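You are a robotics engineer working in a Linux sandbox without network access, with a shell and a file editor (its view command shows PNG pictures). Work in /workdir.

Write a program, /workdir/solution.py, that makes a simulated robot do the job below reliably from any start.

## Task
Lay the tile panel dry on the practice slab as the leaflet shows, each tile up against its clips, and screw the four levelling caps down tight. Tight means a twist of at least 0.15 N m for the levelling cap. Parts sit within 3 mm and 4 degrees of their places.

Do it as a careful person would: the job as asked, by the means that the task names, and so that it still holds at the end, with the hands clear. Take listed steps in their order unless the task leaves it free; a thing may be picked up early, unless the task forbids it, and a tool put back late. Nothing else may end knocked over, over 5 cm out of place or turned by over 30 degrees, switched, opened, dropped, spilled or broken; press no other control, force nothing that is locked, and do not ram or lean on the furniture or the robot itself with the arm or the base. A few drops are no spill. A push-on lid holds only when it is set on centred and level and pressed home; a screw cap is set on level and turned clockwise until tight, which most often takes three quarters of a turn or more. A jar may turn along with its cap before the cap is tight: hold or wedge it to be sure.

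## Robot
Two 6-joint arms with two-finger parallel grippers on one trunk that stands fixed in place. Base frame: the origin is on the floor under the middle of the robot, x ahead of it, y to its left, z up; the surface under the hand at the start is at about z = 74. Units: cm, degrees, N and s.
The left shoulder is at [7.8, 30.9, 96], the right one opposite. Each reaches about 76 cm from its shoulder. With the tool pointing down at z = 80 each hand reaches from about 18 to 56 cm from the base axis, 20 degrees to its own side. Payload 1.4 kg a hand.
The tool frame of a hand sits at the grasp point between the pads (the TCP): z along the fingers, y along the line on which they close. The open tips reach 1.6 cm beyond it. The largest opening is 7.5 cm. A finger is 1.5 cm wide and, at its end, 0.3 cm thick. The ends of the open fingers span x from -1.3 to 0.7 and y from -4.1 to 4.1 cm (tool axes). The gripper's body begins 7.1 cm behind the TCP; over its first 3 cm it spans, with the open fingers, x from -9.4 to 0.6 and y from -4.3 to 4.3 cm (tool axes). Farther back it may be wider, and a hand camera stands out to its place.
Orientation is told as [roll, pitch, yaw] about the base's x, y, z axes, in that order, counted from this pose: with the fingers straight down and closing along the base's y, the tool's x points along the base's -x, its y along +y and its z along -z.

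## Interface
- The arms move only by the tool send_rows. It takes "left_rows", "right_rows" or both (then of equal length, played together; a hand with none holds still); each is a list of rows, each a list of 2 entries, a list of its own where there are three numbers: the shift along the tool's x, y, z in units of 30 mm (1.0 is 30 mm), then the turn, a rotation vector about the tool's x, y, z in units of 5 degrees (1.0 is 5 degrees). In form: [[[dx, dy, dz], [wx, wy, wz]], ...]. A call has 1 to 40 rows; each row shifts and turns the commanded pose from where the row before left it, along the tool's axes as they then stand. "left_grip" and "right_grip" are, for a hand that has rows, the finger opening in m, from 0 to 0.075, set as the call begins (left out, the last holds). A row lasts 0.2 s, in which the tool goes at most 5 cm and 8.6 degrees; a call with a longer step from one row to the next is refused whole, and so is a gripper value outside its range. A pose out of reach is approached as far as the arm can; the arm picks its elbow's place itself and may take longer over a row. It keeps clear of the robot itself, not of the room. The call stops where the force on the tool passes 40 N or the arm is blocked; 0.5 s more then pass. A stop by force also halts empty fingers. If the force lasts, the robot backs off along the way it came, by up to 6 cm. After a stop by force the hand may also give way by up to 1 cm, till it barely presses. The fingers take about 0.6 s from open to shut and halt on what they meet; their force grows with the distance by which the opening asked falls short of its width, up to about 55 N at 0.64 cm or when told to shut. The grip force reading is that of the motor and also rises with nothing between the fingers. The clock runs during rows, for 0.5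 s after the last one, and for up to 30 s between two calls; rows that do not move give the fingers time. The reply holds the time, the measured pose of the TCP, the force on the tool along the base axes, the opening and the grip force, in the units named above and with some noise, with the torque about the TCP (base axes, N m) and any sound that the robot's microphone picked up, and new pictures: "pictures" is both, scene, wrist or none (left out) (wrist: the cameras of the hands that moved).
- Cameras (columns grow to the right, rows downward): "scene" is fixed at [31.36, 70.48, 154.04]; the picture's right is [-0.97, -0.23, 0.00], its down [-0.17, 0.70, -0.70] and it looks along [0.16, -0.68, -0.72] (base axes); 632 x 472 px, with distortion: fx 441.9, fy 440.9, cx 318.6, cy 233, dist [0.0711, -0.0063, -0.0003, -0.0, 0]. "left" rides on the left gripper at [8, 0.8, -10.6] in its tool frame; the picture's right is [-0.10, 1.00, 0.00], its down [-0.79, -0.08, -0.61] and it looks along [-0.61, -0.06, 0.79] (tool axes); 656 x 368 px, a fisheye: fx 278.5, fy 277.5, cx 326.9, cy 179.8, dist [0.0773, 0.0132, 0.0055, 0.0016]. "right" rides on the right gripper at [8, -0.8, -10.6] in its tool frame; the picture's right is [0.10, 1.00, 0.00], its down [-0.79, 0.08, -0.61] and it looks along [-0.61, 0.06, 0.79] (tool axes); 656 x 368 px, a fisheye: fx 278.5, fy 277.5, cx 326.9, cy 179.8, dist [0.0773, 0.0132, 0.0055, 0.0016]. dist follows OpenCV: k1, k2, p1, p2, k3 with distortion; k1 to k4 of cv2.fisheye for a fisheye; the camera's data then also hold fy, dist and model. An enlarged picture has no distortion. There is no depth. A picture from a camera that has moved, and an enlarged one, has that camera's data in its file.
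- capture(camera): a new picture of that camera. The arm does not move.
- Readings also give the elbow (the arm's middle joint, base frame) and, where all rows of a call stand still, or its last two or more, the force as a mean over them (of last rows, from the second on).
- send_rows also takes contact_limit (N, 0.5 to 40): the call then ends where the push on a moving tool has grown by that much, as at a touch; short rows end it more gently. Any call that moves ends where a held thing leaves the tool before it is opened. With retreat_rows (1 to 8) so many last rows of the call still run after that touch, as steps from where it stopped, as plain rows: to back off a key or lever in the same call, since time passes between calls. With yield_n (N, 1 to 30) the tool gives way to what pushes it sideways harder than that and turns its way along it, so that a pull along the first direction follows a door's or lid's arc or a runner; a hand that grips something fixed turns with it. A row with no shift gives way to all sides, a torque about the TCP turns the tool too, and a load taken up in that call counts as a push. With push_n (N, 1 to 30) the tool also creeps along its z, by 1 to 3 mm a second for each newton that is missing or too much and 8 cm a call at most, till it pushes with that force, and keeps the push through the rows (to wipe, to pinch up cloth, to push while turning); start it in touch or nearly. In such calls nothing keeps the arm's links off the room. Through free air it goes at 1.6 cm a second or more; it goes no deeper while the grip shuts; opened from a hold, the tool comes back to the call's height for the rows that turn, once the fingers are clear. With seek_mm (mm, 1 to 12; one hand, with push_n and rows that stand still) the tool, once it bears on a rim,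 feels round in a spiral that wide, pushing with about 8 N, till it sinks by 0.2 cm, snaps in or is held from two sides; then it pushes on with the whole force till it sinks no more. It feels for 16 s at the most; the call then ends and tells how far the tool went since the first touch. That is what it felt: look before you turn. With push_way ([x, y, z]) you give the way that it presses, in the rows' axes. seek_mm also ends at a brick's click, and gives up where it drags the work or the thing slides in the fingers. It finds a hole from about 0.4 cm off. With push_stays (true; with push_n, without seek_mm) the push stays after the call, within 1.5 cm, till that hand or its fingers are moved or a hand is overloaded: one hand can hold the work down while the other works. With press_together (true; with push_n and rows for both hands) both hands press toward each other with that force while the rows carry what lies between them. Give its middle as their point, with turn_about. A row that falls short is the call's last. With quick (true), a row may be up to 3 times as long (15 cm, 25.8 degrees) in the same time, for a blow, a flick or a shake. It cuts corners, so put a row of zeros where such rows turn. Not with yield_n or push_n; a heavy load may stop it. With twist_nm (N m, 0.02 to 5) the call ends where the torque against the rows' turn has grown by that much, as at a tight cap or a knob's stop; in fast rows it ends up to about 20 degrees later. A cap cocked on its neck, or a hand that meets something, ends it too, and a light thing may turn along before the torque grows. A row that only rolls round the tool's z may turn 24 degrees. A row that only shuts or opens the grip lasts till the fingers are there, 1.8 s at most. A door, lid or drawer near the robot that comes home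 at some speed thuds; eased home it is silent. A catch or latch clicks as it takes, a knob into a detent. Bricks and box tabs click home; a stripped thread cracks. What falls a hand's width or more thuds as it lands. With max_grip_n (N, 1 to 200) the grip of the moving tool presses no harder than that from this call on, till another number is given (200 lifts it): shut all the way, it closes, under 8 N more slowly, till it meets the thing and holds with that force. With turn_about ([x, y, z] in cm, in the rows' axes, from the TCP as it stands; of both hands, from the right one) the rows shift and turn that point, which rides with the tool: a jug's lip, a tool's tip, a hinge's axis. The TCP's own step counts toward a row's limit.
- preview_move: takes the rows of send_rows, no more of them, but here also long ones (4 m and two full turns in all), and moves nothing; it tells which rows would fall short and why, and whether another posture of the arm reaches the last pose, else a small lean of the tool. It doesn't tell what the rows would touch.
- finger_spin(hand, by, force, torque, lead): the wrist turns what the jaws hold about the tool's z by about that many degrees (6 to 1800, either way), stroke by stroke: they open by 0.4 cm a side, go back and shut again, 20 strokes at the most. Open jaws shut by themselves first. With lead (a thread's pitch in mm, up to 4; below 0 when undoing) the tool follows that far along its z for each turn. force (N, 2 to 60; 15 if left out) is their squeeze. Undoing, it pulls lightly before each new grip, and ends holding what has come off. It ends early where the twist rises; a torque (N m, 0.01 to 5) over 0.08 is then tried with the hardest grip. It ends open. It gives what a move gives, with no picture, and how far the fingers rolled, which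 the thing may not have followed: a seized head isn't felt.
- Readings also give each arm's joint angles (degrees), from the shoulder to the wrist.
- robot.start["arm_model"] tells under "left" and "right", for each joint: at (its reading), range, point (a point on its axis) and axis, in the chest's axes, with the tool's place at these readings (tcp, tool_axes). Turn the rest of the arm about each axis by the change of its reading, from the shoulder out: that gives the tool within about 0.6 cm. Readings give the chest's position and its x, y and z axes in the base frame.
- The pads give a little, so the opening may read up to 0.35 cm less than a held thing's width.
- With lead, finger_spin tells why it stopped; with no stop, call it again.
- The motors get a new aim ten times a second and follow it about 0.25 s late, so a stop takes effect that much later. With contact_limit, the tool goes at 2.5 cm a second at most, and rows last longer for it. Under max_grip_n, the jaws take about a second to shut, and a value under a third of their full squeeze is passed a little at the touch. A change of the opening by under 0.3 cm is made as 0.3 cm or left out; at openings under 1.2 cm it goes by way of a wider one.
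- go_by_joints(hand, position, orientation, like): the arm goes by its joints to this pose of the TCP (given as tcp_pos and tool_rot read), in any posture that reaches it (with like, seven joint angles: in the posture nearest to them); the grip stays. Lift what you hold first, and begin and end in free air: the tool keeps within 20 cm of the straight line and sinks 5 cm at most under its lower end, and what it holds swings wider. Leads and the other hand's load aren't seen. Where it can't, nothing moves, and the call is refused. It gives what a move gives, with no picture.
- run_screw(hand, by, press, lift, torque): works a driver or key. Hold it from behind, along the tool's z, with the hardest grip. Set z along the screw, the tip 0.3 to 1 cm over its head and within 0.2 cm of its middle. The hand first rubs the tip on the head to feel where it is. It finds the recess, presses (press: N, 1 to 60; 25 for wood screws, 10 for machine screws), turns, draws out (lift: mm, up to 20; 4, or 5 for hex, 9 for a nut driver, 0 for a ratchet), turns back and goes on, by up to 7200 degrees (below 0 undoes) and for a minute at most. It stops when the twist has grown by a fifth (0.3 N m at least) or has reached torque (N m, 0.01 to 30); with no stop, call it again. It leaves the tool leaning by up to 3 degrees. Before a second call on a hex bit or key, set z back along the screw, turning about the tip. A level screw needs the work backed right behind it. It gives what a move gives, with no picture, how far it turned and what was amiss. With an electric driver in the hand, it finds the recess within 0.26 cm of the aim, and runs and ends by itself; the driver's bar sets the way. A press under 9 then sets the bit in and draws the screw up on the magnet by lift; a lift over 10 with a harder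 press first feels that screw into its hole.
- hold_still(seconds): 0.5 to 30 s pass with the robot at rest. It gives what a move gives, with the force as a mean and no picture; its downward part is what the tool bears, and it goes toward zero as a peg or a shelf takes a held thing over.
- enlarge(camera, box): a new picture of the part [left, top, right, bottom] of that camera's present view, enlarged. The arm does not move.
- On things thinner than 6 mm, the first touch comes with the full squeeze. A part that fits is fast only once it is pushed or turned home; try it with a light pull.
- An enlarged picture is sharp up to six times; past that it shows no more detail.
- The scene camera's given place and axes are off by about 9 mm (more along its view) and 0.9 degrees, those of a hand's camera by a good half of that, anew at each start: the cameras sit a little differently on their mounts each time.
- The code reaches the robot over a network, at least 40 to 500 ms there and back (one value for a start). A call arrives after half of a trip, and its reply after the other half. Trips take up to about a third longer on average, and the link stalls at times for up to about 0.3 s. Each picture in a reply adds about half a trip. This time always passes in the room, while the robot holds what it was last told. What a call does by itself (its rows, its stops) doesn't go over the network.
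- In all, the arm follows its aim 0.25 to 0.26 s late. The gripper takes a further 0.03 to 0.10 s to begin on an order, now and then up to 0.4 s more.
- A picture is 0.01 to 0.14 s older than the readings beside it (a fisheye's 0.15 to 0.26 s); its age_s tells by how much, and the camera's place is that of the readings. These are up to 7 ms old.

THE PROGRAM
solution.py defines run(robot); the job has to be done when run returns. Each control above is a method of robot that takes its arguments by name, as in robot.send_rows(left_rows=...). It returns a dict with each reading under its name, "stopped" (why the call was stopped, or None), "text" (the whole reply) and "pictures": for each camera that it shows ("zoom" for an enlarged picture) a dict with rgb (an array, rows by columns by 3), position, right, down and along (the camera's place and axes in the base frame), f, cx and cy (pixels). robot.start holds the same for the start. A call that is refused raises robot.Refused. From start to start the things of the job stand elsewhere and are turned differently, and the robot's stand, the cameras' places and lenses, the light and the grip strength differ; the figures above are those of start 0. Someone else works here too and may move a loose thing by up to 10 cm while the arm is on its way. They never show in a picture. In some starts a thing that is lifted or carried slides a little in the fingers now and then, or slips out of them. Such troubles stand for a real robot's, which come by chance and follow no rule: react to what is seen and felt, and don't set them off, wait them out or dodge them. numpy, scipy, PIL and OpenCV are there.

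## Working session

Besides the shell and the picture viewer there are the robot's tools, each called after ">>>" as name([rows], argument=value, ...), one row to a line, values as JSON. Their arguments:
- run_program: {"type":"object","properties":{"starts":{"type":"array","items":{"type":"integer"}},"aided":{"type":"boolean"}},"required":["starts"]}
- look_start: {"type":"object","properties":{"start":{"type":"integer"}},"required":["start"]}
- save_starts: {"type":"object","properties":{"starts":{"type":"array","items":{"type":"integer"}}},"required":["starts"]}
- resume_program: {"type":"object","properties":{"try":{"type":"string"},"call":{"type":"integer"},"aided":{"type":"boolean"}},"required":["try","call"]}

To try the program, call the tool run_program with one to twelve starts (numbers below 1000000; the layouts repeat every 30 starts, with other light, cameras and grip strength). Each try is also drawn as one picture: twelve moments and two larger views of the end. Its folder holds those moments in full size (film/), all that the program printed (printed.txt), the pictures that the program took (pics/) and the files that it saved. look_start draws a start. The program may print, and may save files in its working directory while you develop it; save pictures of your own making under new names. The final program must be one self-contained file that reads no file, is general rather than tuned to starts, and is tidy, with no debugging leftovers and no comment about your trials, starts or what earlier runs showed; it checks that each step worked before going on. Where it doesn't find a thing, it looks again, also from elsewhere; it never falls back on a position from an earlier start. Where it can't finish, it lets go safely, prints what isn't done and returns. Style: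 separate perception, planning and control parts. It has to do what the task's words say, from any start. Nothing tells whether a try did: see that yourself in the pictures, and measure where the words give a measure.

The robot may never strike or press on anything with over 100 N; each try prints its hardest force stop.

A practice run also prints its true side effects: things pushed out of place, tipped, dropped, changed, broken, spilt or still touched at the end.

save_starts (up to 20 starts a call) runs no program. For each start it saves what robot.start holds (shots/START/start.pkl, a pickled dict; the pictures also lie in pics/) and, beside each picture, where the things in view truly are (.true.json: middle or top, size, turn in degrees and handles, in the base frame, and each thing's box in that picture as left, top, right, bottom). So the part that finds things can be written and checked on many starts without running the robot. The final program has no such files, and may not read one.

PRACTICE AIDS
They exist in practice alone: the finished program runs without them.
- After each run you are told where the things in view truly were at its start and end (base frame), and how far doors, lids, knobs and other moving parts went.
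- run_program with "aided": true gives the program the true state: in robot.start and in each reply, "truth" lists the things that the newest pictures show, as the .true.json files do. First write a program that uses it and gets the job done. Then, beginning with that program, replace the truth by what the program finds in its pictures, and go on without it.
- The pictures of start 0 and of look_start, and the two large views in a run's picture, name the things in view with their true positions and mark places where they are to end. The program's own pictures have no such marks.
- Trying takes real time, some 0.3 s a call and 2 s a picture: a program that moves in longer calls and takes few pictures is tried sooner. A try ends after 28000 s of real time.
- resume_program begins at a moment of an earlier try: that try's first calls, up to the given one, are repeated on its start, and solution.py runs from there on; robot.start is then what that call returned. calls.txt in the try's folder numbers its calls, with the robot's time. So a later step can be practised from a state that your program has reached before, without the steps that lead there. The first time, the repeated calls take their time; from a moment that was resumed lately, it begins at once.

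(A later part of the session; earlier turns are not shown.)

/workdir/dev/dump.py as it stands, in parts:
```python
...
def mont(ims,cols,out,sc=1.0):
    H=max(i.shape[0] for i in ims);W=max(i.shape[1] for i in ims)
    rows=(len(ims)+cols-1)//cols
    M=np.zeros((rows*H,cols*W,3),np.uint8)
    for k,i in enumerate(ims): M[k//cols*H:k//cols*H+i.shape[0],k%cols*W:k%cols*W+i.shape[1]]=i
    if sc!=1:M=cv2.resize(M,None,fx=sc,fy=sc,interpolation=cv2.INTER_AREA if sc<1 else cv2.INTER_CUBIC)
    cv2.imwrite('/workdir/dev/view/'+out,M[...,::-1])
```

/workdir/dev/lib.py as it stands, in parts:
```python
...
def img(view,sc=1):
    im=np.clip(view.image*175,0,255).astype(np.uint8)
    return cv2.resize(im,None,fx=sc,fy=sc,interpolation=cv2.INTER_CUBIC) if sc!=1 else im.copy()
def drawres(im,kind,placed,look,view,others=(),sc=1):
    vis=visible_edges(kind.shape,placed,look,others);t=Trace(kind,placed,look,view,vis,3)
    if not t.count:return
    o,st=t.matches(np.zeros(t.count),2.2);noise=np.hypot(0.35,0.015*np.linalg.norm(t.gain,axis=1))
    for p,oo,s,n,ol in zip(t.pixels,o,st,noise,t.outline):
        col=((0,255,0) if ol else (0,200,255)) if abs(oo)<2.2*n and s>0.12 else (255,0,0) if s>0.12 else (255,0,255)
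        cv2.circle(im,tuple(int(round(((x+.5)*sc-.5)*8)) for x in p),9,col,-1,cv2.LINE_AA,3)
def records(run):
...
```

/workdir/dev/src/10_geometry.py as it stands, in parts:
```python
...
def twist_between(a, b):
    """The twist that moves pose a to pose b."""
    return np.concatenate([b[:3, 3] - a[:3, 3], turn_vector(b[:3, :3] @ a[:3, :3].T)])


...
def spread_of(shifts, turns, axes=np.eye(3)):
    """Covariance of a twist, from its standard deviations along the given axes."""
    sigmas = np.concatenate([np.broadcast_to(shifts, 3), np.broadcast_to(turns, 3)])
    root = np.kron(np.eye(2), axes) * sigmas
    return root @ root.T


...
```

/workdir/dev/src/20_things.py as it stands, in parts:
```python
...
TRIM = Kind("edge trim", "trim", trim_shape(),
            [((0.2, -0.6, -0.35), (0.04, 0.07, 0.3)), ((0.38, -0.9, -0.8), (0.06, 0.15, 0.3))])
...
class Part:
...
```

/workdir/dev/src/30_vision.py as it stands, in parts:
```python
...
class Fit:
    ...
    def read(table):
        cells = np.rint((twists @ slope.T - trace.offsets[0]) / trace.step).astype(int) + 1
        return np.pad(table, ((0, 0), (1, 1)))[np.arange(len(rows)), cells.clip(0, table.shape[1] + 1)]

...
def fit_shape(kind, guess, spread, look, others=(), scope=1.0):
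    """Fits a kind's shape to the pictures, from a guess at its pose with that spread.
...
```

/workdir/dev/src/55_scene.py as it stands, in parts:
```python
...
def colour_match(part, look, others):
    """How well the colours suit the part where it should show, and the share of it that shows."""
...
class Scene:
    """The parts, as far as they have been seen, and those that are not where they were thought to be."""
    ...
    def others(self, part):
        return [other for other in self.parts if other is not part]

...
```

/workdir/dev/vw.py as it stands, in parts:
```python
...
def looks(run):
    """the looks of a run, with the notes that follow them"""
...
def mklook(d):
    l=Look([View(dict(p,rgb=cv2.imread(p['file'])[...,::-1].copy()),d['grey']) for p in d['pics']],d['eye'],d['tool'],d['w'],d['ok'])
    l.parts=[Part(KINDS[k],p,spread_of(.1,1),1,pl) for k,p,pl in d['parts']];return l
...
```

>>> run_program(starts=[1,3,6,8,9,11,12,14,16,19,26,28], aided=true)

```text
start 1: the program ran to its end; ended at 2134 s after 1085 calls; force stops 0; side effects: none; picture: runs/016_start1/film.png
truly, at the start (base frame, cm): black brick tile middle [38.8, -28.6, 75.7], turned -4.0 degrees; white brick tile middle [39.6, 35.2, 75.7], turned -1.0 degrees; white brick tile middle [52.5, 42.9, 75.7], turned 1.0 degrees; white brick tile middle [38.5, -36.6, 75.7], turned -4.0 degrees; green brick tile middle [39.8, 43.2, 75.7], turned -1.0 degrees; green brick tile middle [39.4, 27.2, 75.7], turned 1.0 degrees; white brick tile middle [52.1, 26.9, 75.7], turned -3.0 degrees; green brick tile middle [52.3, 34.9, 75.7], turned -1.0 degrees; green brick tile middle [39.1, -20.6, 75.7], turned 0.0 degrees; levelling clip middle [51.0, -18.9, 76.8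], turned -3.0 degrees; levelling clip middle [49.1, -26.1, 76.8], turned -2.0 degrees; levelling clip middle [49.9, -32.0, 76.8], turned 113.0 degrees; levelling clip middle [48.9, -39.4, 76.8], turned -126.0 degrees; edge trim middle [56.0, -29.2, 75.9], turned -2.0 degrees; edge trim middle [59.5, -29.2, 75.9], turned -177.0 degrees; levelling cap middle [62.5, 43.7, 76.9], turned -91.0 degrees
truly, at the end (base frame, cm): black brick tile middle [50.0, 4.0, 76.7], turned 90.0 degrees; white brick tile middle [44.6, 4.0, 76.7], turned -89.0 degrees; white brick tile middle [49.9, 14.4, 76.7], turned -89.0 degrees; white brick tile middle [50.0, -6.4, 76.7], turned 90.0 degrees; green brick tile middle [55.5, 14.3, 76.7], turned 90.0 degrees; green brick tile middle [44.7, -6.4, 76.7], turned -89.0 degrees; white brick tile middle [55.4, 4.0, 76.7], turned -90.0 degrees; green brick tile middle [44.6, 14.4, 76.7], turned -91.0 degrees; green brick tile middle [55.4, -6.4, 76.7], turned 91.0 degrees; levelling clip middle [52.7, -1.2, 77.5], turned 87.0 degrees; levelling clip middle [47.3, 9.2, 77.5], turned -91.0 degrees; edge trim middle [50.1, 20.0, 76.5], turned 90.0 degrees; edge trim middle [50.1, -12.0, 76.5], turned 90.0 degrees; levelling cap middle [47.3, 9.2, 78.9], turned -118.0 degrees; levelling cap middle [47.3, -1.2, 78.9], turned -167.0 degrees; levelling cap middle [52.7, -1.2, 78.9], turned -110.0 degrees
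Not done: the green tile in the far row at y = -10 is not in place; the cap at x = -3, y = -5 is not tight.
END #1085 t 2134 real 5085 cpu 120

start 3: the program ran to its end; ended at 2670 s after 1115 calls; force stops 0; side effects: none; picture: runs/016_start3/film.png
truly, at the start (base frame, cm): black brick tile middle [36.6, -28.4, 75.7], turned -2.0 degrees; white brick tile middle [38.0, 36.0, 75.7], turned 0.0 degrees; white brick tile middle [50.7, 44.0, 75.7], turned 2.0 degrees; white brick tile middle [38.2, -40.5, 75.6], turned -112.0 degrees; green brick tile middle [38.0, 44.0, 75.7], turned 0.0 degrees; green brick tile middle [38.0, 28.0, 75.7], turned 2.0 degrees; white brick tile middle [50.7, 28.0, 75.7], turned -2.0 degrees; green brick tile middle [50.7, 36.0, 75.7], turned 0.0 degrees; green brick tile middle [36.5, -20.4, 75.7], turned 2.0 degrees; levelling clip middle [49.4, -18.6, 76.8], turned -161.0 degrees; levelling clip middle [45.6, -23.9, 76.8], turned 87.0 degrees; levelling clip middle [46.8, -31.2, 76.8], turned 0.0 degrees; levelling clip middle [46.8, -37.0, 76.8], turned 0.0 degrees; edge trim middle [52.4, -37.3, 75.9], turned 2.0 degrees; edge trim middle [59.3, -28.3, 75.9], turned 0.0 degrees; levelling cap middle [60.7, 45.0, 76.9], turned -90.0 degrees
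truly, at the end (base frame, cm): black brick tile middle [50.0, 4.0, 76.7], turned 90.0 degrees; white brick tile middle [55.4, 4.0, 76.7], turned -90.0 degrees; white brick tile middle [50.1, -6.4, 76.7], turned -89.0 degrees; white brick tile middle [44.6, 4.0, 76.7], turned 91.0 degrees; green brick tile middle [55.4, 14.3, 76.7], turned 90.0 degrees; green brick tile middle [44.6, -6.4, 76.7], turned -89.0 degrees; white brick tile middle [50.0, 14.4, 76.7], turned -90.0 degrees; green brick tile middle [44.8, 14.4, 76.7], turned -92.0 degrees; green brick tile middle [55.3, -6.4, 76.7], turned 89.0 degrees; edge trim middle [50.1, 20.0, 76.5], turned -90.0 degrees; edge trim middle [50.1, -12.0, 76.5], turned -90.0 degrees; levelling cap middle [52.7, -1.2, 78.9], turned -98.0 degrees; levelling cap middle [47.3, 9.2, 78.9], turned -97.0 degrees; levelling cap middle [52.7, 9.2, 78.9], turned -107.0 degrees; levelling cap middle [47.3, -1.1, 78.9], turned 85.0 degrees; clip board middle [46.3, -28.4, 74.6], turned -90.0 degrees
TIME LIMIT
END #1115 t 2670 real 6002 cpu 185

start 6: the program ran to its end; ended at 334 s after 183 calls; force stops 0; side effects: none; picture: runs/016_start6/film.png
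truly, at the start (base frame, cm): black brick tile middle [44.3, -28.0, 75.7], turned -2.0 degrees; white brick tile middle [44.3, 36.0, 75.7], turned 0.0 degrees; white brick tile middle [57.0, 44.0, 75.7], turned 2.0 degrees; white brick tile middle [39.5, -39.7, 75.7], turned -122.0 degrees; green brick tile middle [44.3, 44.0, 75.7], turned 0.0 degrees; green brick tile middle [39.1, 26.2, 75.7], turned -93.0 degrees; white brick tile middle [57.0, 28.0, 75.7], turned -2.0 degrees; green brick tile middle [57.0, 36.0, 75.7], turned 0.0 degrees; green brick tile middle [44.3, -20.0, 75.7], turned 2.0 degrees; levelling clip middle [54.5, -19.3, 76.8], turned 0.0 degrees; levelling clip middle [54.5, -25.1, 76.8], turned 0.0 degrees; levelling clip middle [54.5, -30.9, 76.8], turned 0.0 degrees; levelling clip middle [54.5, -36.7, 76.8], turned 0.0 degrees; edge trim middle [61.5, -28.0, 75.9], turned 0.0 degrees; edge trim middle [62.0, -44.2, 74.5], turned 90.0 degrees; levelling cap middle [67.0, 45.0, 76.9], turned -90.0 degrees
truly, at the end (base frame, cm): black brick tile middle [44.3, -28.0, 75.7], turned -2.0 degrees; white brick tile middle [44.3, 36.0, 75.7], turned 0.0 degrees; white brick tile middle [57.0, 44.0, 75.7], turned 2.0 degrees; white brick tile middle [39.5, -39.7, 75.7], turned -122.0 degrees; green brick tile middle [44.3, 44.0, 75.7], turned 0.0 degrees; green brick tile middle [39.1, 26.2, 75.7], turned -93.0 degrees; white brick tile middle [57.0, 28.0, 75.7], turned -2.0 degrees; green brick tile middle [57.0, 36.0, 75.7], turned 0.0 degrees; green brick tile middle [44.3, -20.0, 75.7], turned 2.0 degrees; levelling clip middle [54.5, -19.3, 76.8], turned 0.0 degrees; levelling clip middle [54.5, -25.1, 76.8], turned 0.0 degrees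; levelling clip middle [54.5, -30.9, 76.8], turned 0.0 degrees; levelling clip middle [54.5, -36.7, 76.8], turned 0.0 degrees; edge trim middle [55.1, 20.0, 76.5], turned 90.0 degrees; edge trim middle [47.6, -3.0, 76.7], turned 121.0 degrees; levelling cap middle [67.0, 45.0, 76.9], turned -90.0 degrees
; the green tile in the near row at y = -10 is not in place; the cap at x = 3, y = 5 is not in place; the cap at x = 3, y = -5 is not in place; the cap at x = -3, y = 5 is not in place; the cap at x = -3, y = -5 is not in place.
END #183 t 334 real 656 cpu 48

start 8: the program ran to its end; ended at 272 s after 105 calls; force stops 0; side effects: none; picture: runs/016_start8/film.png
truly, at the start (base frame, cm): black brick tile middle [37.6, -42.4, 75.7], turned -4.0 degrees; white brick tile middle [39.3, 21.0, 75.7], turned 0.0 degrees; white brick tile middle [52.0, 29.0, 75.7], turned 2.0 degrees; white brick tile middle [37.3, -50.4, 75.7], turned -4.0 degrees; green brick tile middle [39.3, 29.0, 75.7], turned 0.0 degrees; green brick tile middle [32.7, 12.0, 75.7], turned 88.0 degrees; white brick tile middle [52.0, 13.0, 75.7], turned -2.0 degrees; green brick tile middle [52.0, 21.0, 75.7], turned 0.0 degrees; green brick tile middle [37.9, -34.5, 75.7], turned 0.0 degrees; levelling clip middle [48.7, -33.0, 76.8], turned -56.0 degrees; levelling clip middle [47.9, -39.9, 76.8], turned -2.0 degrees; levelling clip middle [49.8, -45.7, 76.8], turned 52.0 degrees; levelling clip middle [48.1, -53.7, 76.8], turned -141.0 degrees; edge trim middle [54.8, -43.0, 75.9], turned -2.0 degrees; edge trim middle [61.0, -45.1, 75.9], turned -170.0 degrees; levelling cap middle [62.0, 30.0, 76.9], turned -90.0 degrees
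truly, at the end (base frame, cm): black brick tile middle [37.6, -42.4, 75.7], turned -4.0 degrees; white brick tile middle [39.3, 21.0, 75.7], turned 0.0 degrees; white brick tile middle [52.0, 29.0, 75.7], turned 2.0 degrees; white brick tile middle [37.3, -50.4, 75.7], turned -4.0 degrees; green brick tile middle [39.3, 29.0, 75.7], turned 0.0 degrees; green brick tile middle [32.7, 12.0, 75.7], turned 88.0 degrees; white brick tile middle [52.0, 13.0, 75.7], turned -2.0 degrees; green brick tile middle [52.0, 21.0, 75.7], turned 0.0 degrees; green brick tile middle [37.9, -34.5, 75.7], turned 0.0 degrees; levelling clip middle [48.7, -33.0, 76.8], turned -56.0 degrees; levelling clip middle [47.9, -39.9, 76.8], turned -2.0 degrees; levelling clip middle [49.8, -45.7, 76.8], turned 52.0 degrees; levelling clip middle [48.1, -53.7, 76.8], turned -141.0 degrees; edge trim middle [54.8, -43.0, 75.9], turned -2.0 degrees; edge trim middle [61.0, -45.1, 75.9], turned -170.0 degrees; levelling cap middle [62.0, 30.0, 76.9], turned -90.0 degrees
; the green tile in the near row at y = -10 is not in place; the cap at x = 3, y = 5 is not in place; the cap at x = 3, y = -5 is not in place; the cap at x = -3, y = 5 is not in place; the cap at x = -3, y = -5 is not in place.
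END #105 t 272 real 518 cpu 85

start 9: the program ran to its end; ended at 281 s after 105 calls; force stops 0; side effects: none; picture: runs/016_start9/film.png
truly, at the start (base frame, cm): black brick tile middle [38.3, -45.7, 75.7], turned -1.0 degrees; white brick tile middle [39.1, 19.7, 75.7], turned 2.0 degrees; white brick tile middle [51.5, 28.1, 75.7], turned 4.0 degrees; white brick tile middle [33.2, -53.3, 75.7], turned -7.0 degrees; green brick tile middle [38.8, 27.7, 75.7], turned 2.0 degrees; green brick tile middle [37.5, 11.1, 75.7], turned -4.0 degrees; white brick tile middle [52.0, 12.1, 75.7], turned 0.0 degrees; green brick tile middle [51.8, 20.1, 75.7], turned 2.0 degrees; green brick tile middle [38.1, -37.7, 75.7], turned 3.0 degrees; levelling clip middle [50.4, -35.1, 76.8], turned -62.0 degrees; levelling clip middle [48.4, -42.6, 76.8], turned 1.0 degrees; levelling clip middle [48.5, -48.4, 76.8], turned 1.0 degrees; levelling clip middle [48.6, -54.2, 76.8], turned 1.0 degrees; edge trim middle [55.5, -45.4, 75.9], turned 1.0 degrees; edge trim middle [61.0, -45.3, 75.9], turned 1.0 degrees; levelling cap middle [61.5, 29.4, 76.9], turned -88.0 degrees
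truly, at the end (base frame, cm): black brick tile middle [38.3, -45.7, 75.7], turned -1.0 degrees; white brick tile middle [39.1, 19.7, 75.7], turned 2.0 degrees; white brick tile middle [51.5, 28.1, 75.7], turned 4.0 degrees; white brick tile middle [33.2, -53.3, 75.7], turned -7.0 degrees; green brick tile middle [38.8, 27.7, 75.7], turned 2.0 degrees; green brick tile middle [37.5, 11.1, 75.7], turned -4.0 degrees; white brick tile middle [52.0, 12.1, 75.7], turned 0.0 degrees; green brick tile middle [51.8, 20.1, 75.7], turned 2.0 degrees; green brick tile middle [38.1, -37.7, 75.7], turned 3.0 degrees; levelling clip middle [50.4, -35.1, 76.8], turned -62.0 degrees; levelling clip middle [48.4, -42.6, 76.8], turned 1.0 degrees; levelling clip middle [48.5, -48.4, 76.8], turned 1.0 degrees; levelling clip middle [48.6, -54.2, 76.8], turned 1.0 degrees; edge trim middle [55.5, -45.4, 75.9], turned 1.0 degrees; edge trim middle [61.0, -45.3, 75.9], turned 1.0 degrees; levelling cap middle [61.5, 29.4, 76.9], turned -88.0 degrees
; the green tile in the near row at y = -10 is not in place; the cap at x = 3, y = 5 is not in place; the cap at x = 3, y = -5 is not in place; the cap at x = -3, y = 5 is not in place; the cap at x = -3, y = -5 is not in place.
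END #105 t 281 real 585 cpu 93

start 11: the program ran to its end; ended at 911 s after 581 calls; force stops 0; side effects: none; picture: runs/016_start11/film.png
truly, at the start (base frame, cm): black brick tile middle [32.3, -27.7, 75.7], turned -6.0 degrees; white brick tile middle [34.3, 36.0, 75.7], turned 0.0 degrees; white brick tile middle [47.0, 44.0, 75.7], turned 2.0 degrees; white brick tile middle [30.0, -38.8, 75.7], turned -104.0 degrees; green brick tile middle [34.3, 44.0, 75.7], turned 0.0 degrees; green brick tile middle [26.4, 24.6, 75.3], turned -92.0 degrees; white brick tile middle [47.0, 28.0, 75.7], turned -2.0 degrees; green brick tile middle [47.0, 36.0, 75.7], turned 0.0 degrees; green brick tile middle [32.9, -19.8, 75.7], turned -2.0 degrees; levelling clip middle [43.1, -19.8, 76.8], turned -4.0 degrees; levelling clip middle [41.4, -24.7, 76.8], turned -93.0 degrees; levelling clip middle [42.3, -31.4, 76.8], turned -4.0 degrees; levelling clip middle [40.0, -39.7, 76.8], turned -149.0 degrees; edge trim middle [49.5, -29.0, 75.9], turned -4.0 degrees; edge trim middle [54.9, -29.4, 75.9], turned -4.0 degrees; levelling cap middle [57.0, 45.0, 76.9], turned -90.0 degrees
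truly, at the end (base frame, cm): black brick tile middle [45.0, 4.0, 76.7], turned 90.0 degrees; white brick tile middle [45.0, -6.3, 76.7], turned -90.0 degrees; white brick tile middle [45.0, 14.4, 76.7], turned -90.0 degrees; white brick tile middle [39.7, 3.9, 76.7], turned 90.0 degrees; green brick tile middle [39.7, 14.3, 76.7], turned -90.0 degrees; green brick tile middle [26.4, 24.6, 75.3], turned -92.0 degrees; white brick tile middle [50.3, 4.0, 76.7], turned -90.0 degrees; green brick tile middle [50.3, 14.3, 76.7], turned 90.0 degrees; green brick tile middle [50.2, -6.3, 76.7], turned 90.0 degrees; levelling clip middle [42.4, 9.1, 77.5], turned 90.0 degrees; levelling clip middle [47.6, 9.1, 77.5], turned -90.0 degrees; levelling clip middle [47.6, -1.1, 77.5], turned 90.0 degrees; levelling clip middle [42.3, -1.2, 77.5], turned -90.0 degrees; edge trim middle [45.1, 19.9, 76.5], turned -90.0 degrees; edge trim middle [45.1, -11.9, 76.5], turned -90.0 degrees; levelling cap middle [57.0, 45.0, 76.9], turned -90.0 degrees
 the green tile in the near row at y = -10 is not in place; the cap at x = 3, y = 5 is not in place; the cap at x = 3, y = -5 is not in place; the cap at x = -3, y = 5 is not in place; the cap at x = -3, y = -5 is not in place.
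END #581 t 911 real 1614 cpu 77

start 12: the program ran to its end; ended at 1664 s after 869 calls; force stops 0; side effects: none; picture: runs/016_start12/film.png
truly, at the start (base frame, cm): black brick tile middle [40.4, -23.5, 75.7], turned -174.0 degrees; white brick tile middle [44.3, 41.0, 75.7], turned 0.0 degrees; white brick tile middle [57.0, 49.0, 75.7], turned 2.0 degrees; white brick tile middle [43.1, -30.9, 75.7], turned -5.0 degrees; green brick tile middle [44.3, 49.0, 75.7], turned 0.0 degrees; green brick tile middle [44.3, 33.0, 75.7], turned 2.0 degrees; white brick tile middle [57.0, 33.0, 75.7], turned -2.0 degrees; green brick tile middle [57.0, 41.0, 75.7], turned 0.0 degrees; green brick tile middle [44.0, -14.9, 75.7], turned -1.0 degrees; levelling clip middle [54.2, -14.8, 76.8], turned -3.0 degrees; levelling clip middle [53.9, -20.5, 76.8], turned -3.0 degrees; levelling clip middle [53.6, -26.3, 76.8], turned -3.0 degrees; levelling clip middle [53.3, -32.1, 76.8], turned -3.0 degrees; edge trim middle [60.7, -23.8, 75.9], turned -3.0 degrees; edge trim middle [64.5, -22.5, 75.9], turned 177.0 degrees; levelling cap middle [67.0, 50.0, 76.9], turned -90.0 degrees
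truly, at the end (base frame, cm): black brick tile middle [55.1, 9.0, 76.7], turned -90.0 degrees; white brick tile middle [55.0, 19.4, 76.7], turned 91.0 degrees; white brick tile middle [60.4, 9.0, 76.7], turned -90.0 degrees; white brick tile middle [55.0, -1.4, 76.7], turned 89.0 degrees; green brick tile middle [49.7, 19.4, 76.7], turned -90.0 degrees; green brick tile middle [49.6, -1.4, 76.7], turned -91.0 degrees; white brick tile middle [49.7, 9.0, 76.7], turned -90.0 degrees; green brick tile middle [60.2, 19.3, 76.7], turned -89.0 degrees; green brick tile middle [60.4, -1.5, 76.7], turned 90.0 degrees; levelling clip middle [57.7, 14.1, 77.5], turned -90.0 degrees; levelling clip middle [52.4, 14.2, 77.5], turned 91.0 degrees; edge trim middle [55.1, 25.0, 76.5], turned 90.0 degrees; edge trim middle [55.1, -7.0, 76.5], turned 90.0 degrees; levelling cap middle [57.7, 3.8, 80.0], turned -138.0 degrees; levelling cap middle [57.7, 14.1, 80.0], turned -153.0 degrees; levelling cap middle [52.4, 14.2, 80.0], turned -171.0 degrees
 in place; the green tile in the near row at y = -10 is not in place; the cap at x = 3, y = 5 is not tight; the cap at x = 3, y = -5 is not tight; the cap at x = -3, y = 5 is not tight; the cap at x = -3, y = -5 is not tight.
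END #869 t 1664 real 3232 cpu 130

start 14: the program ran to its end; ended at 267 s after 105 calls; force stops 0; side effects: none; picture: runs/016_start14/film.png
truly, at the start (base frame, cm): black brick tile middle [29.9, -43.8, 75.7], turned 3.0 degrees; white brick tile middle [36.1, 20.6, 75.7], turned -1.0 degrees; white brick tile middle [48.9, 28.5, 75.7], turned 1.0 degrees; white brick tile middle [34.1, -54.5, 75.7], turned -164.0 degrees; green brick tile middle [36.2, 28.6, 75.7], turned -1.0 degrees; green brick tile middle [36.1, 12.6, 75.7], turned 1.0 degrees; white brick tile middle [48.8, 12.5, 75.7], turned -3.0 degrees; green brick tile middle [48.8, 20.5, 75.7], turned -1.0 degrees; green brick tile middle [29.9, -33.8, 75.7], turned 167.0 degrees; levelling clip middle [39.9, -33.3, 76.8], turned 149.0 degrees; levelling clip middle [40.9, -39.3, 76.8], turned 25.0 degrees; levelling clip middle [38.3, -46.6, 76.8], turned 80.0 degrees; levelling clip middle [45.0, -56.2, 76.3], turned -90.0 degrees; edge trim middle [50.1, -43.5, 75.9], turned 0.0 degrees; edge trim middle [57.2, -51.5, 75.9], turned 6.0 degrees; levelling cap middle [58.9, 29.4, 76.9], turned -91.0 degrees
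truly, at the end (base frame, cm): black brick tile middle [29.9, -43.8, 75.7], turned 3.0 degrees; white brick tile middle [36.1, 20.6, 75.7], turned -1.0 degrees; white brick tile middle [48.9, 28.5, 75.7], turned 1.0 degrees; white brick tile middle [34.1, -54.5, 75.7], turned -164.0 degrees; green brick tile middle [36.2, 28.6, 75.7], turned -1.0 degrees; green brick tile middle [36.1, 12.6, 75.7], turned 1.0 degrees; white brick tile middle [48.8, 12.5, 75.7], turned -3.0 degrees; green brick tile middle [48.8, 20.5, 75.7], turned -1.0 degrees; green brick tile middle [29.9, -33.8, 75.7], turned 167.0 degrees; levelling clip middle [39.9, -33.3, 76.8], turned 149.0 degrees; levelling clip middle [40.9, -39.3, 76.8], turned 25.0 degrees; levelling clip middle [38.3, -46.6, 76.8], turned 80.0 degrees; levelling clip middle [45.0, -56.2, 76.3], turned -90.0 degrees; edge trim middle [50.1, -43.5, 75.9], turned 0.0 degrees; edge trim middle [57.2, -51.5, 75.9], turned 6.0 degrees; levelling cap middle [58.9, 29.4, 76.9], turned -91.0 degrees
; the green tile in the near row at y = -10 is not in place; the cap at x = 3, y = 5 is not in place; the cap at x = 3, y = -5 is not in place; the cap at x = -3, y = 5 is not in place; the cap at x = -3, y = -5 is not in place.
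END #105 t 267 real 539 cpu 78

start 16: the program ran to its end; ended at 1985 s after 919 calls; force stops 0; side effects: none; picture: runs/016_start16/film.png
truly, at the start (base frame, cm): black brick tile middle [34.3, -33.0, 75.7], turned -2.0 degrees; white brick tile middle [34.3, 31.0, 75.7], turned 0.0 degrees; white brick tile middle [47.0, 39.0, 75.7], turned 2.0 degrees; white brick tile middle [36.0, -44.7, 75.7], turned -60.0 degrees; green brick tile middle [34.3, 39.0, 75.7], turned 0.0 degrees; green brick tile middle [29.8, 22.6, 75.7], turned -161.0 degrees; white brick tile middle [47.0, 23.0, 75.7], turned -2.0 degrees; green brick tile middle [47.0, 31.0, 75.7], turned 0.0 degrees; green brick tile middle [34.3, -25.0, 75.7], turned 2.0 degrees; levelling clip middle [44.5, -24.3, 76.8], turned 0.0 degrees; levelling clip middle [44.5, -30.1, 76.8], turned 0.0 degrees; levelling clip middle [44.5, -35.9, 76.8], turned 0.0 degrees; levelling clip middle [44.5, -41.7, 76.8], turned 0.0 degrees; edge trim middle [51.5, -33.0, 75.9], turned 0.0 degrees; edge trim middle [58.1, -40.6, 75.9], turned -170.0 degrees; levelling cap middle [57.0, 40.0, 76.9], turned -90.0 degrees
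truly, at the end (base frame, cm): black brick tile middle [45.0, -1.0, 76.7], turned 90.0 degrees; white brick tile middle [50.4, -1.0, 76.7], turned -90.0 degrees; white brick tile middle [45.0, 9.4, 76.7], turned -90.0 degrees; white brick tile middle [45.0, -11.4, 76.7], turned 90.0 degrees; green brick tile middle [39.7, -11.4, 76.7], turned -89.0 degrees; green brick tile middle [39.6, 9.5, 76.7], turned 89.0 degrees; white brick tile middle [39.6, -1.0, 76.7], turned -90.0 degrees; green brick tile middle [50.4, 9.4, 76.7], turned -88.0 degrees; green brick tile middle [50.3, -11.4, 76.7], turned 89.0 degrees; levelling clip middle [42.3, 4.2, 77.5], turned 89.0 degrees; levelling clip middle [42.3, -6.2, 77.5], turned 88.0 degrees; edge trim middle [45.1, 15.0, 76.5], turned -90.0 degrees; edge trim middle [45.1, -17.0, 76.5], turned 90.0 degrees; levelling cap middle [47.6, -6.2, 78.9], turned -121.0 degrees; levelling cap middle [42.3, -6.2, 78.9], turned -123.0 degrees; levelling cap middle [42.3, 4.2, 78.9], turned -104.0 degrees
The panel is laid and its caps are tight.
END #919 t 1985 real 4445 cpu 121

start 19: the program ran to its end; ended at 1445 s after 795 calls; force stops 0; side effects: none; picture: runs/016_start19/film.png
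truly, at the start (base frame, cm): black brick tile middle [32.9, -38.2, 75.7], turned 174.0 degrees; white brick tile middle [39.3, 26.0, 75.7], turned 0.0 degrees; white brick tile middle [52.0, 34.0, 75.7], turned 2.0 degrees; white brick tile middle [31.8, -46.2, 75.7], turned 178.0 degrees; green brick tile middle [39.3, 34.0, 75.7], turned 0.0 degrees; green brick tile middle [39.3, 18.0, 75.7], turned 2.0 degrees; white brick tile middle [52.0, 18.0, 75.7], turned -2.0 degrees; green brick tile middle [52.0, 26.0, 75.7], turned 0.0 degrees; green brick tile middle [37.7, -29.2, 75.7], turned 2.0 degrees; levelling clip middle [47.9, -28.6, 76.8], turned 0.0 degrees; levelling clip middle [41.6, -34.8, 76.8], turned 6.0 degrees; levelling clip middle [50.3, -36.5, 76.8], turned -75.0 degrees; levelling clip middle [44.6, -49.7, 76.5], turned 25.0 degrees; edge trim middle [54.9, -37.3, 75.9], turned 0.0 degrees; edge trim middle [60.4, -37.3, 75.9], turned 0.0 degrees; levelling cap middle [62.0, 35.0, 76.9], turned -90.0 degrees
truly, at the end (base frame, cm): black brick tile middle [50.0, -6.0, 76.7], turned -89.0 degrees; white brick tile middle [55.3, -6.0, 76.7], turned -90.0 degrees; white brick tile middle [49.9, 4.4, 76.7], turned -89.0 degrees; white brick tile middle [50.0, -16.3, 76.7], turned -90.0 degrees; green brick tile middle [44.8, -16.3, 76.7], turned -90.0 degrees; green brick tile middle [44.5, 12.2, 76.5], turned 2.0 degrees; white brick tile middle [52.3, 18.0, 75.7], turned -2.0 degrees; green brick tile middle [55.3, 4.3, 76.7], turned -90.0 degrees; green brick tile middle [55.3, -16.3, 76.7], turned 90.0 degrees; levelling clip middle [52.7, -11.1, 77.5], turned 90.0 degrees; levelling clip middle [52.6, -0.8, 77.5], turned 90.0 degrees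; levelling clip middle [47.3, -0.8, 77.5], turned 90.0 degrees; levelling clip middle [47.4, -11.2, 77.5], turned 90.0 degrees; edge trim middle [50.1, -21.9, 76.5], turned 90.0 degrees; edge trim middle [50.1, 9.9, 76.5], turned 90.0 degrees; levelling cap middle [62.2, 35.0, 76.9], turned -90.0 degrees
 the white tile in the near row at y = 0 is not in place; the cap at x = 3, y = 5 is not in place; the cap at x = 3, y = -5 is not in place; the cap at x = -3, y = 5 is not in place; the cap at x = -3, y = -5 is not in place.
END #787 t 1444 real 2552 cpu 159

start 26: the program ran to its end; ended at 2738 s after 1267 calls; force stops 0; side effects: none; picture: runs/016_start26/film.png
truly, at the start (base frame, cm): black brick tile middle [44.3, -38.0, 75.7], turned -2.0 degrees; white brick tile middle [44.3, 26.0, 75.7], turned 0.0 degrees; white brick tile middle [57.0, 34.0, 75.7], turned 2.0 degrees; white brick tile middle [41.2, -50.2, 75.5], turned -9.0 degrees; green brick tile middle [44.3, 34.0, 75.7], turned 0.0 degrees; green brick tile middle [41.3, 17.8, 75.7], turned -1.0 degrees; white brick tile middle [57.0, 18.0, 75.7], turned -2.0 degrees; green brick tile middle [57.0, 26.0, 75.7], turned 0.0 degrees; green brick tile middle [44.3, -30.0, 75.7], turned 2.0 degrees; levelling clip middle [54.5, -29.3, 76.8], turned 0.0 degrees; levelling clip middle [53.0, -38.4, 76.8], turned 62.0 degrees; levelling clip middle [56.9, -44.1, 76.8], turned 176.0 degrees; levelling clip middle [55.3, -51.0, 76.1], turned 0.0 degrees; edge trim middle [61.5, -38.0, 75.9], turned 0.0 degrees; edge trim middle [67.0, -38.0, 75.9], turned 0.0 degrees; levelling cap middle [67.0, 35.0, 76.9], turned -90.0 degrees
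truly, at the end (base frame, cm): black brick tile middle [55.0, -6.0, 76.7], turned 90.0 degrees; white brick tile middle [60.4, -6.1, 76.7], turned -90.0 degrees; white brick tile middle [54.8, 4.4, 76.7], turned -87.0 degrees; white brick tile middle [55.0, -16.3, 76.7], turned 90.0 degrees; green brick tile middle [60.5, 4.4, 76.7], turned -90.0 degrees; green brick tile middle [49.7, -16.4, 76.7], turned 92.0 degrees; white brick tile middle [49.6, -6.0, 76.7], turned -89.0 degrees; green brick tile middle [49.5, 4.4, 76.7], turned -90.0 degrees; green brick tile middle [60.3, -16.4, 76.7], turned -90.0 degrees; levelling clip middle [52.3, -0.8, 77.5], turned -91.0 degrees; edge trim middle [55.1, 10.0, 76.5], turned 90.0 degrees; edge trim middle [55.1, -22.0, 76.5], turned 90.0 degrees; levelling cap middle [52.3, -11.2, 78.9], turned -111.0 degrees; levelling cap middle [52.3, -0.8, 78.9], turned -114.0 degrees; levelling cap middle [57.7, -11.2, 78.9], turned -129.0 degrees; levelling cap middle [57.7, -0.8, 78.9], turned -98.0 degrees
TIME LIMIT
END #1267 t 2737 real 6000 cpu 192

start 28: the program ran to its end; ended at 2045 s after 1019 calls; force stops 0; side effects: none; picture: runs/016_start28/film.png
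truly, at the start (base frame, cm): black brick tile middle [37.7, -27.7, 75.7], turned 1.0 degrees; white brick tile middle [39.3, 36.0, 75.7], turned 0.0 degrees; white brick tile middle [52.0, 44.0, 75.7], turned 2.0 degrees; white brick tile middle [35.5, -37.9, 75.7], turned -114.0 degrees; green brick tile middle [39.3, 44.0, 75.7], turned 0.0 degrees; green brick tile middle [39.3, 28.0, 75.7], turned 2.0 degrees; white brick tile middle [52.0, 28.0, 75.7], turned -2.0 degrees; green brick tile middle [52.0, 36.0, 75.7], turned 0.0 degrees; green brick tile middle [37.5, -21.1, 75.7], turned -179.0 degrees; levelling clip middle [47.5, -18.5, 76.8], turned 3.0 degrees; levelling clip middle [47.8, -24.3, 76.8], turned 3.0 degrees; levelling clip middle [48.0, -30.1, 76.8], turned 3.0 degrees; levelling clip middle [49.1, -39.7, 76.5], turned -146.0 degrees; edge trim middle [54.9, -26.9, 75.9], turned 3.0 degrees; edge trim middle [61.9, -34.7, 75.9], turned 2.0 degrees; levelling cap middle [62.0, 45.0, 76.9], turned -90.0 degrees
truly, at the end (base frame, cm): black brick tile middle [50.0, 4.0, 76.7], turned 90.0 degrees; white brick tile middle [55.4, 4.0, 76.7], turned -90.0 degrees; white brick tile middle [50.1, -6.4, 76.7], turned -89.0 degrees; white brick tile middle [44.6, 4.0, 76.7], turned 91.0 degrees; green brick tile middle [44.6, -6.3, 76.7], turned -91.0 degrees; green brick tile middle [55.4, 14.4, 76.7], turned -90.0 degrees; white brick tile middle [49.9, 14.4, 76.7], turned -88.0 degrees; green brick tile middle [44.5, 14.4, 76.7], turned -90.0 degrees; green brick tile middle [55.4, -6.4, 76.7], turned -90.0 degrees; levelling clip middle [47.3, 9.2, 77.5], turned 89.0 degrees; levelling clip middle [47.3, -1.2, 77.5], turned -92.0 degrees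; edge trim middle [50.1, 20.0, 76.5], turned 90.0 degrees; edge trim middle [50.1, -12.0, 76.5], turned -90.0 degrees; levelling cap middle [47.3, -1.2, 78.9], turned -134.0 degrees; levelling cap middle [47.3, 9.2, 78.9], turned -118.0 degrees; levelling cap middle [52.7, -1.2, 78.9], turned -109.0 degrees
Not done: the black tile in the middle row at y = 0 is not in place; the green tile in the far row at y = -10 is not in place.
END #1019 t 2045 real 4736 cpu 127
```

```bash
cd /workdir/runs; ls 016_start1; for s in 8 9 14; do echo == $s; cut -c1-170 016_start$s/log.txt | head -40; done
```

```text
calls.txt
film
film.png
log.txt
pics
printed.txt
rec.pkl
solution.py
== 8
-- #43 t 88 real 188 cpu 19
#46 the edge trim at y = 16: no pick after the approach False
-- #46 t 96 real 209 cpu 24
#46 looking for edge trim [  4.82 -32.06  -0.33]
#52 the edge trim at y = 16: no pick after the approach False
-- #52 t 113 real 243 cpu 30
#52 looking for edge trim [  4.82 -32.09  -0.33]
#57 the edge trim at y = 16: no pick after the approach False
-- #57 t 129 real 273 cpu 36
#57 looking for edge trim [  4.81 -32.09  -0.32]
#62 the edge trim at y = 16: no pick after the approach False
-- #62 t 145 real 300 cpu 42
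#62 looking for edge trim [  4.82 -32.07  -0.34]
#67 the edge trim at y = 16: no pick after the approach False
-- #67 t 159 real 325 cpu 47
#67 looking for edge trim [  4.83 -32.06  -0.36]
#72 the edge trim at y = 16: no pick after the approach False
-- #72 t 174 real 351 cpu 53
#72 looking for edge trim [  4.83 -32.06  -0.34]
#78 the edge trim at y = 16: no pick after the approach False
-- #78 t 190 real 378 cpu 59
#78 looking for edge trim [  4.84 -32.07  -0.36]
#83 the edge trim at y = 16: no pick after the approach False
-- #83 t 206 real 406 cpu 65
#83 looking for edge trim [  4.83 -32.06  -0.34]
#88 the edge trim at y = 16: no pick after the approach False
-- #88 t 220 real 434 cpu 70
#88 looking for edge trim [  4.84 -32.06  -0.37]
#93 the edge trim at y = 16: no pick after the approach False
-- #93 t 235 real 461 cpu 75
#93 looking for edge trim [  4.83 -32.06  -0.36]
#98 the edge trim at y = 16: no pick after the approach False
-- #98 t 250 real 487 cpu 80
#98 looking for edge trim [  4.85 -32.05  -0.38]
#104 the edge trim at y = 16: no pick after the approach False
Not done: the edge trim at y = 16 is not in place; the edge trim at y = -16 is not in place; the clip at x = 3, y = 5 is not in place; the clip at x = 3, y = -5 is not in
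END #105 t 272 real 518 cpu 85
== 9
-- #43 t 89 real 205 cpu 19
#46 the edge trim at y = 16: no pick after the approach False
-- #46 t 96 real 228 cpu 23
#46 looking for edge trim [  5.5  -34.4   -0.35]
#52 the edge trim at y = 16: no pick after the approach False
-- #52 t 113 real 259 cpu 30
#52 looking for edge trim [  5.47 -34.44  -0.33]
#57 the edge trim at y = 16: no pick after the approach False
-- #57 t 129 real 289 cpu 36
#57 looking for edge trim [  5.48 -34.43  -0.33]
#62 the edge trim at y = 16: no pick after the approach False
-- #62 t 145 real 319 cpu 42
#62 looking for edge trim [  5.44 -34.44  -0.29]
#67 the edge trim at y = 16: no pick after the approach False
-- #67 t 161 real 345 cpu 48
#67 looking for edge trim [  5.48 -34.42  -0.35]
#72 the edge trim at y = 16: no pick after the approach False
-- #72 t 176 real 373 cpu 54
#72 looking for edge trim [  5.47 -34.45  -0.31]
#78 the edge trim at y = 16: no pick after the approach False
-- #78 t 193 real 403 cpu 61
#78 looking for edge trim [  5.47 -34.43  -0.32]
#83 the edge trim at y = 16: no pick after the approach False
-- #83 t 209 real 437 cpu 67
#83 looking for edge trim [  5.47 -34.43  -0.33]
#88 the edge trim at y = 16: no pick after the approach False
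-- #88 t 224 real 468 cpu 73
#88 looking for edge trim [  5.46 -34.42  -0.31]
#93 the edge trim at y = 16: no pick after the approach False
-- #93 t 240 real 503 cpu 79
#93 looking for edge trim [  5.46 -34.43  -0.31]
#98 the edge trim at y = 16: no pick after the approach False
-- #98 t 256 real 538 cpu 86
#98 looking for edge trim [  5.47 -34.44  -0.33]
#104 the edge trim at y = 16: no pick after the approach False
Not done: the edge trim at y = 16 is not in place; the edge trim at y = -16 is not in place; the clip at x = 3, y = 5 is not in place; the clip at x = 3, y = -5 is not in
END #105 t 281 real 585 cpu 93
== 14
-- #43 t 89 real 215 cpu 19
#46 the edge trim at y = 16: no pick after the approach False
-- #46 t 97 real 232 cpu 22
#46 looking for edge trim [  5.07 -32.57  -0.33]
#52 the edge trim at y = 16: no pick after the approach False
-- #52 t 112 real 257 cpu 27
#52 looking for edge trim [  5.07 -32.6   -0.31]
#57 the edge trim at y = 16: no pick after the approach False
-- #57 t 126 real 285 cpu 32
#57 looking for edge trim [  5.06 -32.59  -0.28]
#62 the edge trim at y = 16: no pick after the approach False
-- #62 t 142 real 319 cpu 38
#62 looking for edge trim [  5.09 -32.59  -0.33]
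#67 the edge trim at y = 16: no pick after the approach False
-- #67 t 157 real 346 cpu 43
#67 looking for edge trim [  5.09 -32.6   -0.31]
#72 the edge trim at y = 16: no pick after the approach False
-- #72 t 172 real 374 cpu 48
#72 looking for edge trim [  5.08 -32.59  -0.33]
#78 the edge trim at y = 16: no pick after the approach False
-- #78 t 187 real 404 cpu 54
#78 looking for edge trim [  5.07 -32.59  -0.3 ]
#83 the edge trim at y = 16: no pick after the approach False
-- #83 t 202 real 431 cpu 59
#83 looking for edge trim [  5.06 -32.59  -0.31]
#88 the edge trim at y = 16: no pick after the approach False
-- #88 t 217 real 458 cpu 64
#88 looking for edge trim [  5.07 -32.57  -0.29]
#93 the edge trim at y = 16: no pick after the approach False
-- #93 t 231 real 482 cpu 69
#93 looking for edge trim [  5.07 -32.59  -0.31]
#98 the edge trim at y = 16: no pick after the approach False
-- #98 t 245 real 508 cpu 74
#98 looking for edge trim [  5.08 -32.59  -0.32]
#104 the edge trim at y = 16: no pick after the approach False
Not done: the edge trim at y = 16 is not in place; the edge trim at y = -16 is not in place; the clip at x = 3, y = 5 is not in place; the clip at x = 3, y = -5 is not in
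END #105 t 267 real 539 cpu 78
```

```bash
cd /workdir/dev; cat vw.py; cat dump.py | head -30; python3 - <<'EOF'
exec(open('/workdir/dev/lib.py').read())
R=records('016_start8')
for e in R:
    if e[0]=='note' and e[1]['tag']=='look' and e[2]<54:
        d=e[1];print(e[2],d['hand'],d['ok'],d['fit'],d['tool'][:3,3],twist_between(d['pred'],d['tool']),len(d['parts']),[p[1][:3,3] for p in d['parts'] if 'trim' in p[0]])
print([ (k,type(v)) for k,v in R[-1][2].items()] if R[-1][0]!='note' else '')
for e in R:
    if e[0] not in('note','refused') and e[2].get('truth') and e[2]['_n']>40:
        t=e[2]['truth'];print(type(t),list(t) if isinstance(t,dict) else t[0]);break
EOF
```

```text
exec(open('/workdir/dev/lib.py').read())
KINDS={k.name:k for k in STOCK}
def looks(run):
    """the looks of a run, with the notes that follow them"""
    R=records(run);o=[];pics=[]
    for e in R:
        if e[0]=='note':
            n=e[1]
            if n.get('tag')=='look':o.append(dict(n,n=e[2],pics=pics[-n['nv']:],notes=[]))
            elif o and e[2]==o[-1]['n']:o[-1]['notes'].append(n)
        elif e[0] not in('refused','start'):pics+=list(e[2]['pictures'].values())
    return o
def mklook(d):
    l=Look([View(dict(p,rgb=cv2.imread(p['file'])[...,::-1].copy()),d['grey']) for p in d['pics']],d['eye'],d['tool'],d['w'],d['ok'])
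    l.parts=[Part(KINDS[k],p,spread_of(.1,1),1,pl) for k,p,pl in d['parts']];return l
def show(run,ns,out,view=-1,cols=3,sc=.6,dots=True):
    L=looks(run);ims=[]
    for n in ns:
        d=min(L,key=lambda d:abs(d['n']-n));l=mklook(d);v=l.views[view];im=img(v)
        for t in d['notes']:
            if 'pose' in t and dots:drawres(im,KINDS[t['kind']],t['pose'],l,v,[p for p in l.parts if norm(p.pose[:3,3]-t['pose'][:3,3])>1.5])
        im=im[::-1,::-1].copy();cv2.putText(im,str(d['n']),(5,25),0,.9,(255,255,0),2);ims.append(im)
    mont(ims,cols,out,sc)
if __name__=='__main__':show(sys.argv[1],list(map(int,sys.argv[3:])),'a.png',-1 if 'z' in sys.argv[2] else 0,3 if 'z' in sys.argv[2] else 2,.66 if 'z' in sys.argv[2] else 1,'n' not in sys.argv[2])
import pickle,sys,cv2,numpy as np
def pics(run,tags=None,h=None):
    L=pickle.load(open(f'/workdir/runs/{run}/log.pkl','rb'))
    return [e for e in L if 'pic' in e and (tags is None or e['tag'] in tags) and (h is None or e.get('h')==h)]
def mont(ims,cols,out,sc=1.0):
    H=max(i.shape[0] for i in ims);W=max(i.shape[1] for i in ims)
    rows=(len(ims)+cols-1)//cols
    M=np.zeros((rows*H,cols*W,3),np.uint8)
    for k,i in enumerate(ims): M[k//cols*H:k//cols*H+i.shape[0],k%cols*W:k%cols*W+i.shape[1]]=i
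    if sc!=1:M=cv2.resize(M,None,fx=sc,fy=sc,interpolation=cv2.INTER_AREA if sc<1 else cv2.INTER_CUBIC)
    cv2.imwrite('/workdir/dev/view/'+out,M[...,::-1])
5 left True (0.9837837837837838, np.float64(0.7838983050847458)) [-7.54  6.83 10.49] [-0.63  0.18 -0.33 -0.1   0.28 -0.  ] 0 []
8 left True (1.0, np.float64(0.5720338983050848)) [-4.84  5.71  7.34] [-0.09 -0.06  0.03 -0.    0.17 -0.16] 0 []
11 left True (0.9571428571428572, np.float64(0.7415254237288136)) [-4.45  4.63  9.34] [-0.08  0.1  -0.03 -0.02  0.12 -0.03] 0 []
13 left True (0.9925742574257426, np.float64(0.8559322033898306)) [-4.09  4.06  6.45] [-0.01 -0.03 -0.   -0.01  0.01 -0.06] 0 []
15 left True (1.0, np.float64(0.8432203389830508)) [-2.41 25.9  15.39] [-0.    0.06  0.01  0.2  -0.   -0.06] 0 []
17 left True (0.9834437086092715, np.float64(0.6398305084745762)) [ 0.52 36.95 15.07] [-0.05  0.   -0.05  0.04  0.06 -0.03] 6 []
19 left True (1.0, np.float64(0.8686440677966102)) [-15.33  36.97  16.04] [ 0.07 -0.01 -0.04 -0.06  0.06 -0.03] 7 []
21 left True (1.0, np.float64(0.8622881355932204)) [-15.51  24.94  15.9 ] [ 0.04  0.01  0.   -0.08 -0.14  0.06] 10 []
27 right True (0.9690402476780186, np.float64(0.684322033898305)) [-3.07 -3.48 11.22] [-0.19  0.43 -0.01 -0.13 -0.03  0.09] 11 []
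30 right True (0.9310344827586207, np.float64(0.3686440677966102)) [-2.25 -2.34  7.26] [-0.09 -0.01 -0.06  0.    0.1   0.23] 11 []
33 right True (1.0, np.float64(0.5402542372881356)) [-2.54 -1.64  9.18] [ 0.09  0.04  0.04  0.1  -0.23 -0.1 ] 11 []
35 right True (0.9935691318327974, np.float64(0.6588983050847458)) [-2.43 -2.17  6.46] [ 0.05  0.03  0.   -0.   -0.05  0.02] 11 []
37 right True (0.9728813559322034, np.float64(0.625)) [ -0.24 -25.29  15.28] [-0.04  0.02 -0.06  0.02  0.06 -0.03] 11 []
39 right True (0.8673835125448028, np.float64(0.5911016949152542)) [ -0.14 -37.27  15.31] [-0.01 -0.   -0.04  0.03 -0.    0.03] 17 [array([ 11.07, -34.13,  -0.95]), array([  4.8 , -32.08,  -0.93])]
41 right True (0.991044776119403, np.float64(0.7097457627118644)) [-16.13 -37.29  16.04] [ 0.    0.07 -0.03  0.02  0.07 -0.04] 17 [array([ 11.08, -34.12,  -0.99]), array([  4.8 , -32.1 ,  -0.95])]
43 right True (0.9974554707379135, np.float64(0.8326271186440678)) [-16.11 -25.14  16.05] [ 0.03  0.06 -0.    0.05 -0.09  0.  ] 19 [array([ 11.06, -34.09,  -1.03]), array([  4.79, -32.08,  -0.98])]
46 right False None [  4.94 -31.71   6.31] [0. 0. 0. 0. 0. 0.] 19 [array([ 11.07, -34.1 ,  -1.01]), array([  4.82, -32.06,  -0.98])]
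49 right True (0.8976897689768977, np.float64(0.6419491525423728)) [  0.71 -31.46  12.65] [-0.03 -0.01 -0.07  0.03  0.05  0.04] 18 [array([ 11.05, -34.1 ,  -1.  ])]
52 right False None [  4.98 -31.75   6.3 ] [0. 0. 0. 0. 0. 0.] 19 [array([ 11.05, -34.12,  -0.95]), array([  4.82, -32.09,  -0.98])]

<class 'list'> {'name': 'black brick tile', 'centre': [37.6, -42.4, 75.7], 'size': [10.0, 5.0, 1.0], 'yaw': -4.0, 'tilt': 0, 'foot_top_z': [75.2, 76.2]}
```

```bash
cd /workdir/dev; cat > t40.py <<'EOF'
exec(open('/workdir/dev/vw.py').read().split("if __name__")[0])
ims=[]
for run in sys.argv[2:]:
    d=min(looks(run),key=lambda d:abs(d['n']-int(sys.argv[1])));l=mklook(d)
    for v in l.views:
        im=img(v)
        for p in l.parts:drawres(im,p.kind,p.pose,l,v,[q for q in l.parts if q is not p])
        ims.append(cv2.resize(im[::-1,::-1].copy(),None,fx=368/im.shape[0],fy=368/im.shape[0]))
    sc=Scene();sc.parts=l.parts
    for p in l.parts:
        if p.kind is TRIM:
            o=sc.others(p);print(run,p.centre,colour_match(p,l,o))
            for sp in(spread_of(.15,.8),spread_of(.5,5)):
                f=fit_shape(TRIM,p.pose,sp,l,o);print('  ',f.agreement,f.seen,twist_between(p.pose,f.pose),colour_match(Part(TRIM,f.pose),l,o))
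mont(ims,2,'a.png')
EOF
python3 t40.py 46 016_start8 016_start9 016_start14
```

```text
016_start8 [ 11.07 -34.1   -0.36] (0.7912204641417163, 0.8622941409517947)
   0.9860917941585535 0.7472527472527473 [-0.02  0.01 -0.01  0.27 -0.02  0.11] (0.78856464181175, 0.870922510559469)
   0.9860917941585535 0.7472527472527473 [-0.02  0.05 -0.05  0.89  0.2   0.33] (0.791274058251563, 0.8700178900248635)
016_start8 [  4.82 -32.06  -0.33] (0.18929789981045742, 0.8607901195096395)
   0.43478260869565216 0.7582417582417582 [-0.02 -0.05  0.03 -0.37 -0.32  0.17] (0.18644196451118808, 0.8626592856024927)
   0.39705882352941174 0.7472527472527473 [-0.03 -0.03 -0.02 -1.01 -1.29 -0.13] (0.19425858395905068, 0.8652986546425482)
016_start9 [ 11.06 -34.34  -0.35] (0.8096738040476704, 0.8448979743167266)
   1.0 0.7692307692307693 [-0.12 -0.02 -0.02 -0.44 -0.01 -0.07] (0.7978006567183623, 0.8472701107943232)
   1.0 0.7582417582417582 [-0.1   0.08 -0.07 -1.23  0.6  -0.48] (0.8076933544445055, 0.8362962657802083)
016_start9 [  5.5  -34.4   -0.35] (0.3145596074635484, 0.8418233240904681)
   0.5806451612903226 0.6813186813186813 [-0.07 -0.05  0.01 -0.35 -0.03  0.02] (0.2623038375085647, 0.843498285050137)
   0.4444444444444444 0.6923076923076923 [-0.11 -0.06  0.05 -0.03 -0.16 -0.17] (0.2577793718672995, 0.8627705456343174)
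016_start14 [ 12.13 -40.58  -0.34] (0.7610167850398635, 0.459184435594439)
   0.9261168384879724 0.5934065934065934 [ 0.06  0.04 -0.    0.04 -0.11  0.03] (0.8656574769183472, 0.4273732404088994)
   0.905693950177936 0.5714285714285714 [ 0.08  0.05 -0.08  0.6  -0.07  0.22] (0.8711067231690135, 0.4254363684244952)
016_start14 [  5.07 -32.57  -0.33] (0.336179000574277, 0.9343501226866948)
   0.5223880597014925 0.7362637362637363 [ 0.06 -0.05  0.01 -0.38  0.05 -0.09] (0.36047612288725245, 0.9348744797902516)
   0.5671641791044776 0.7362637362637363 [ 0.06 -0.09 -0.19 -1.84  0.18 -0.14] (0.3493681970104949, 0.9188996643571711)
```

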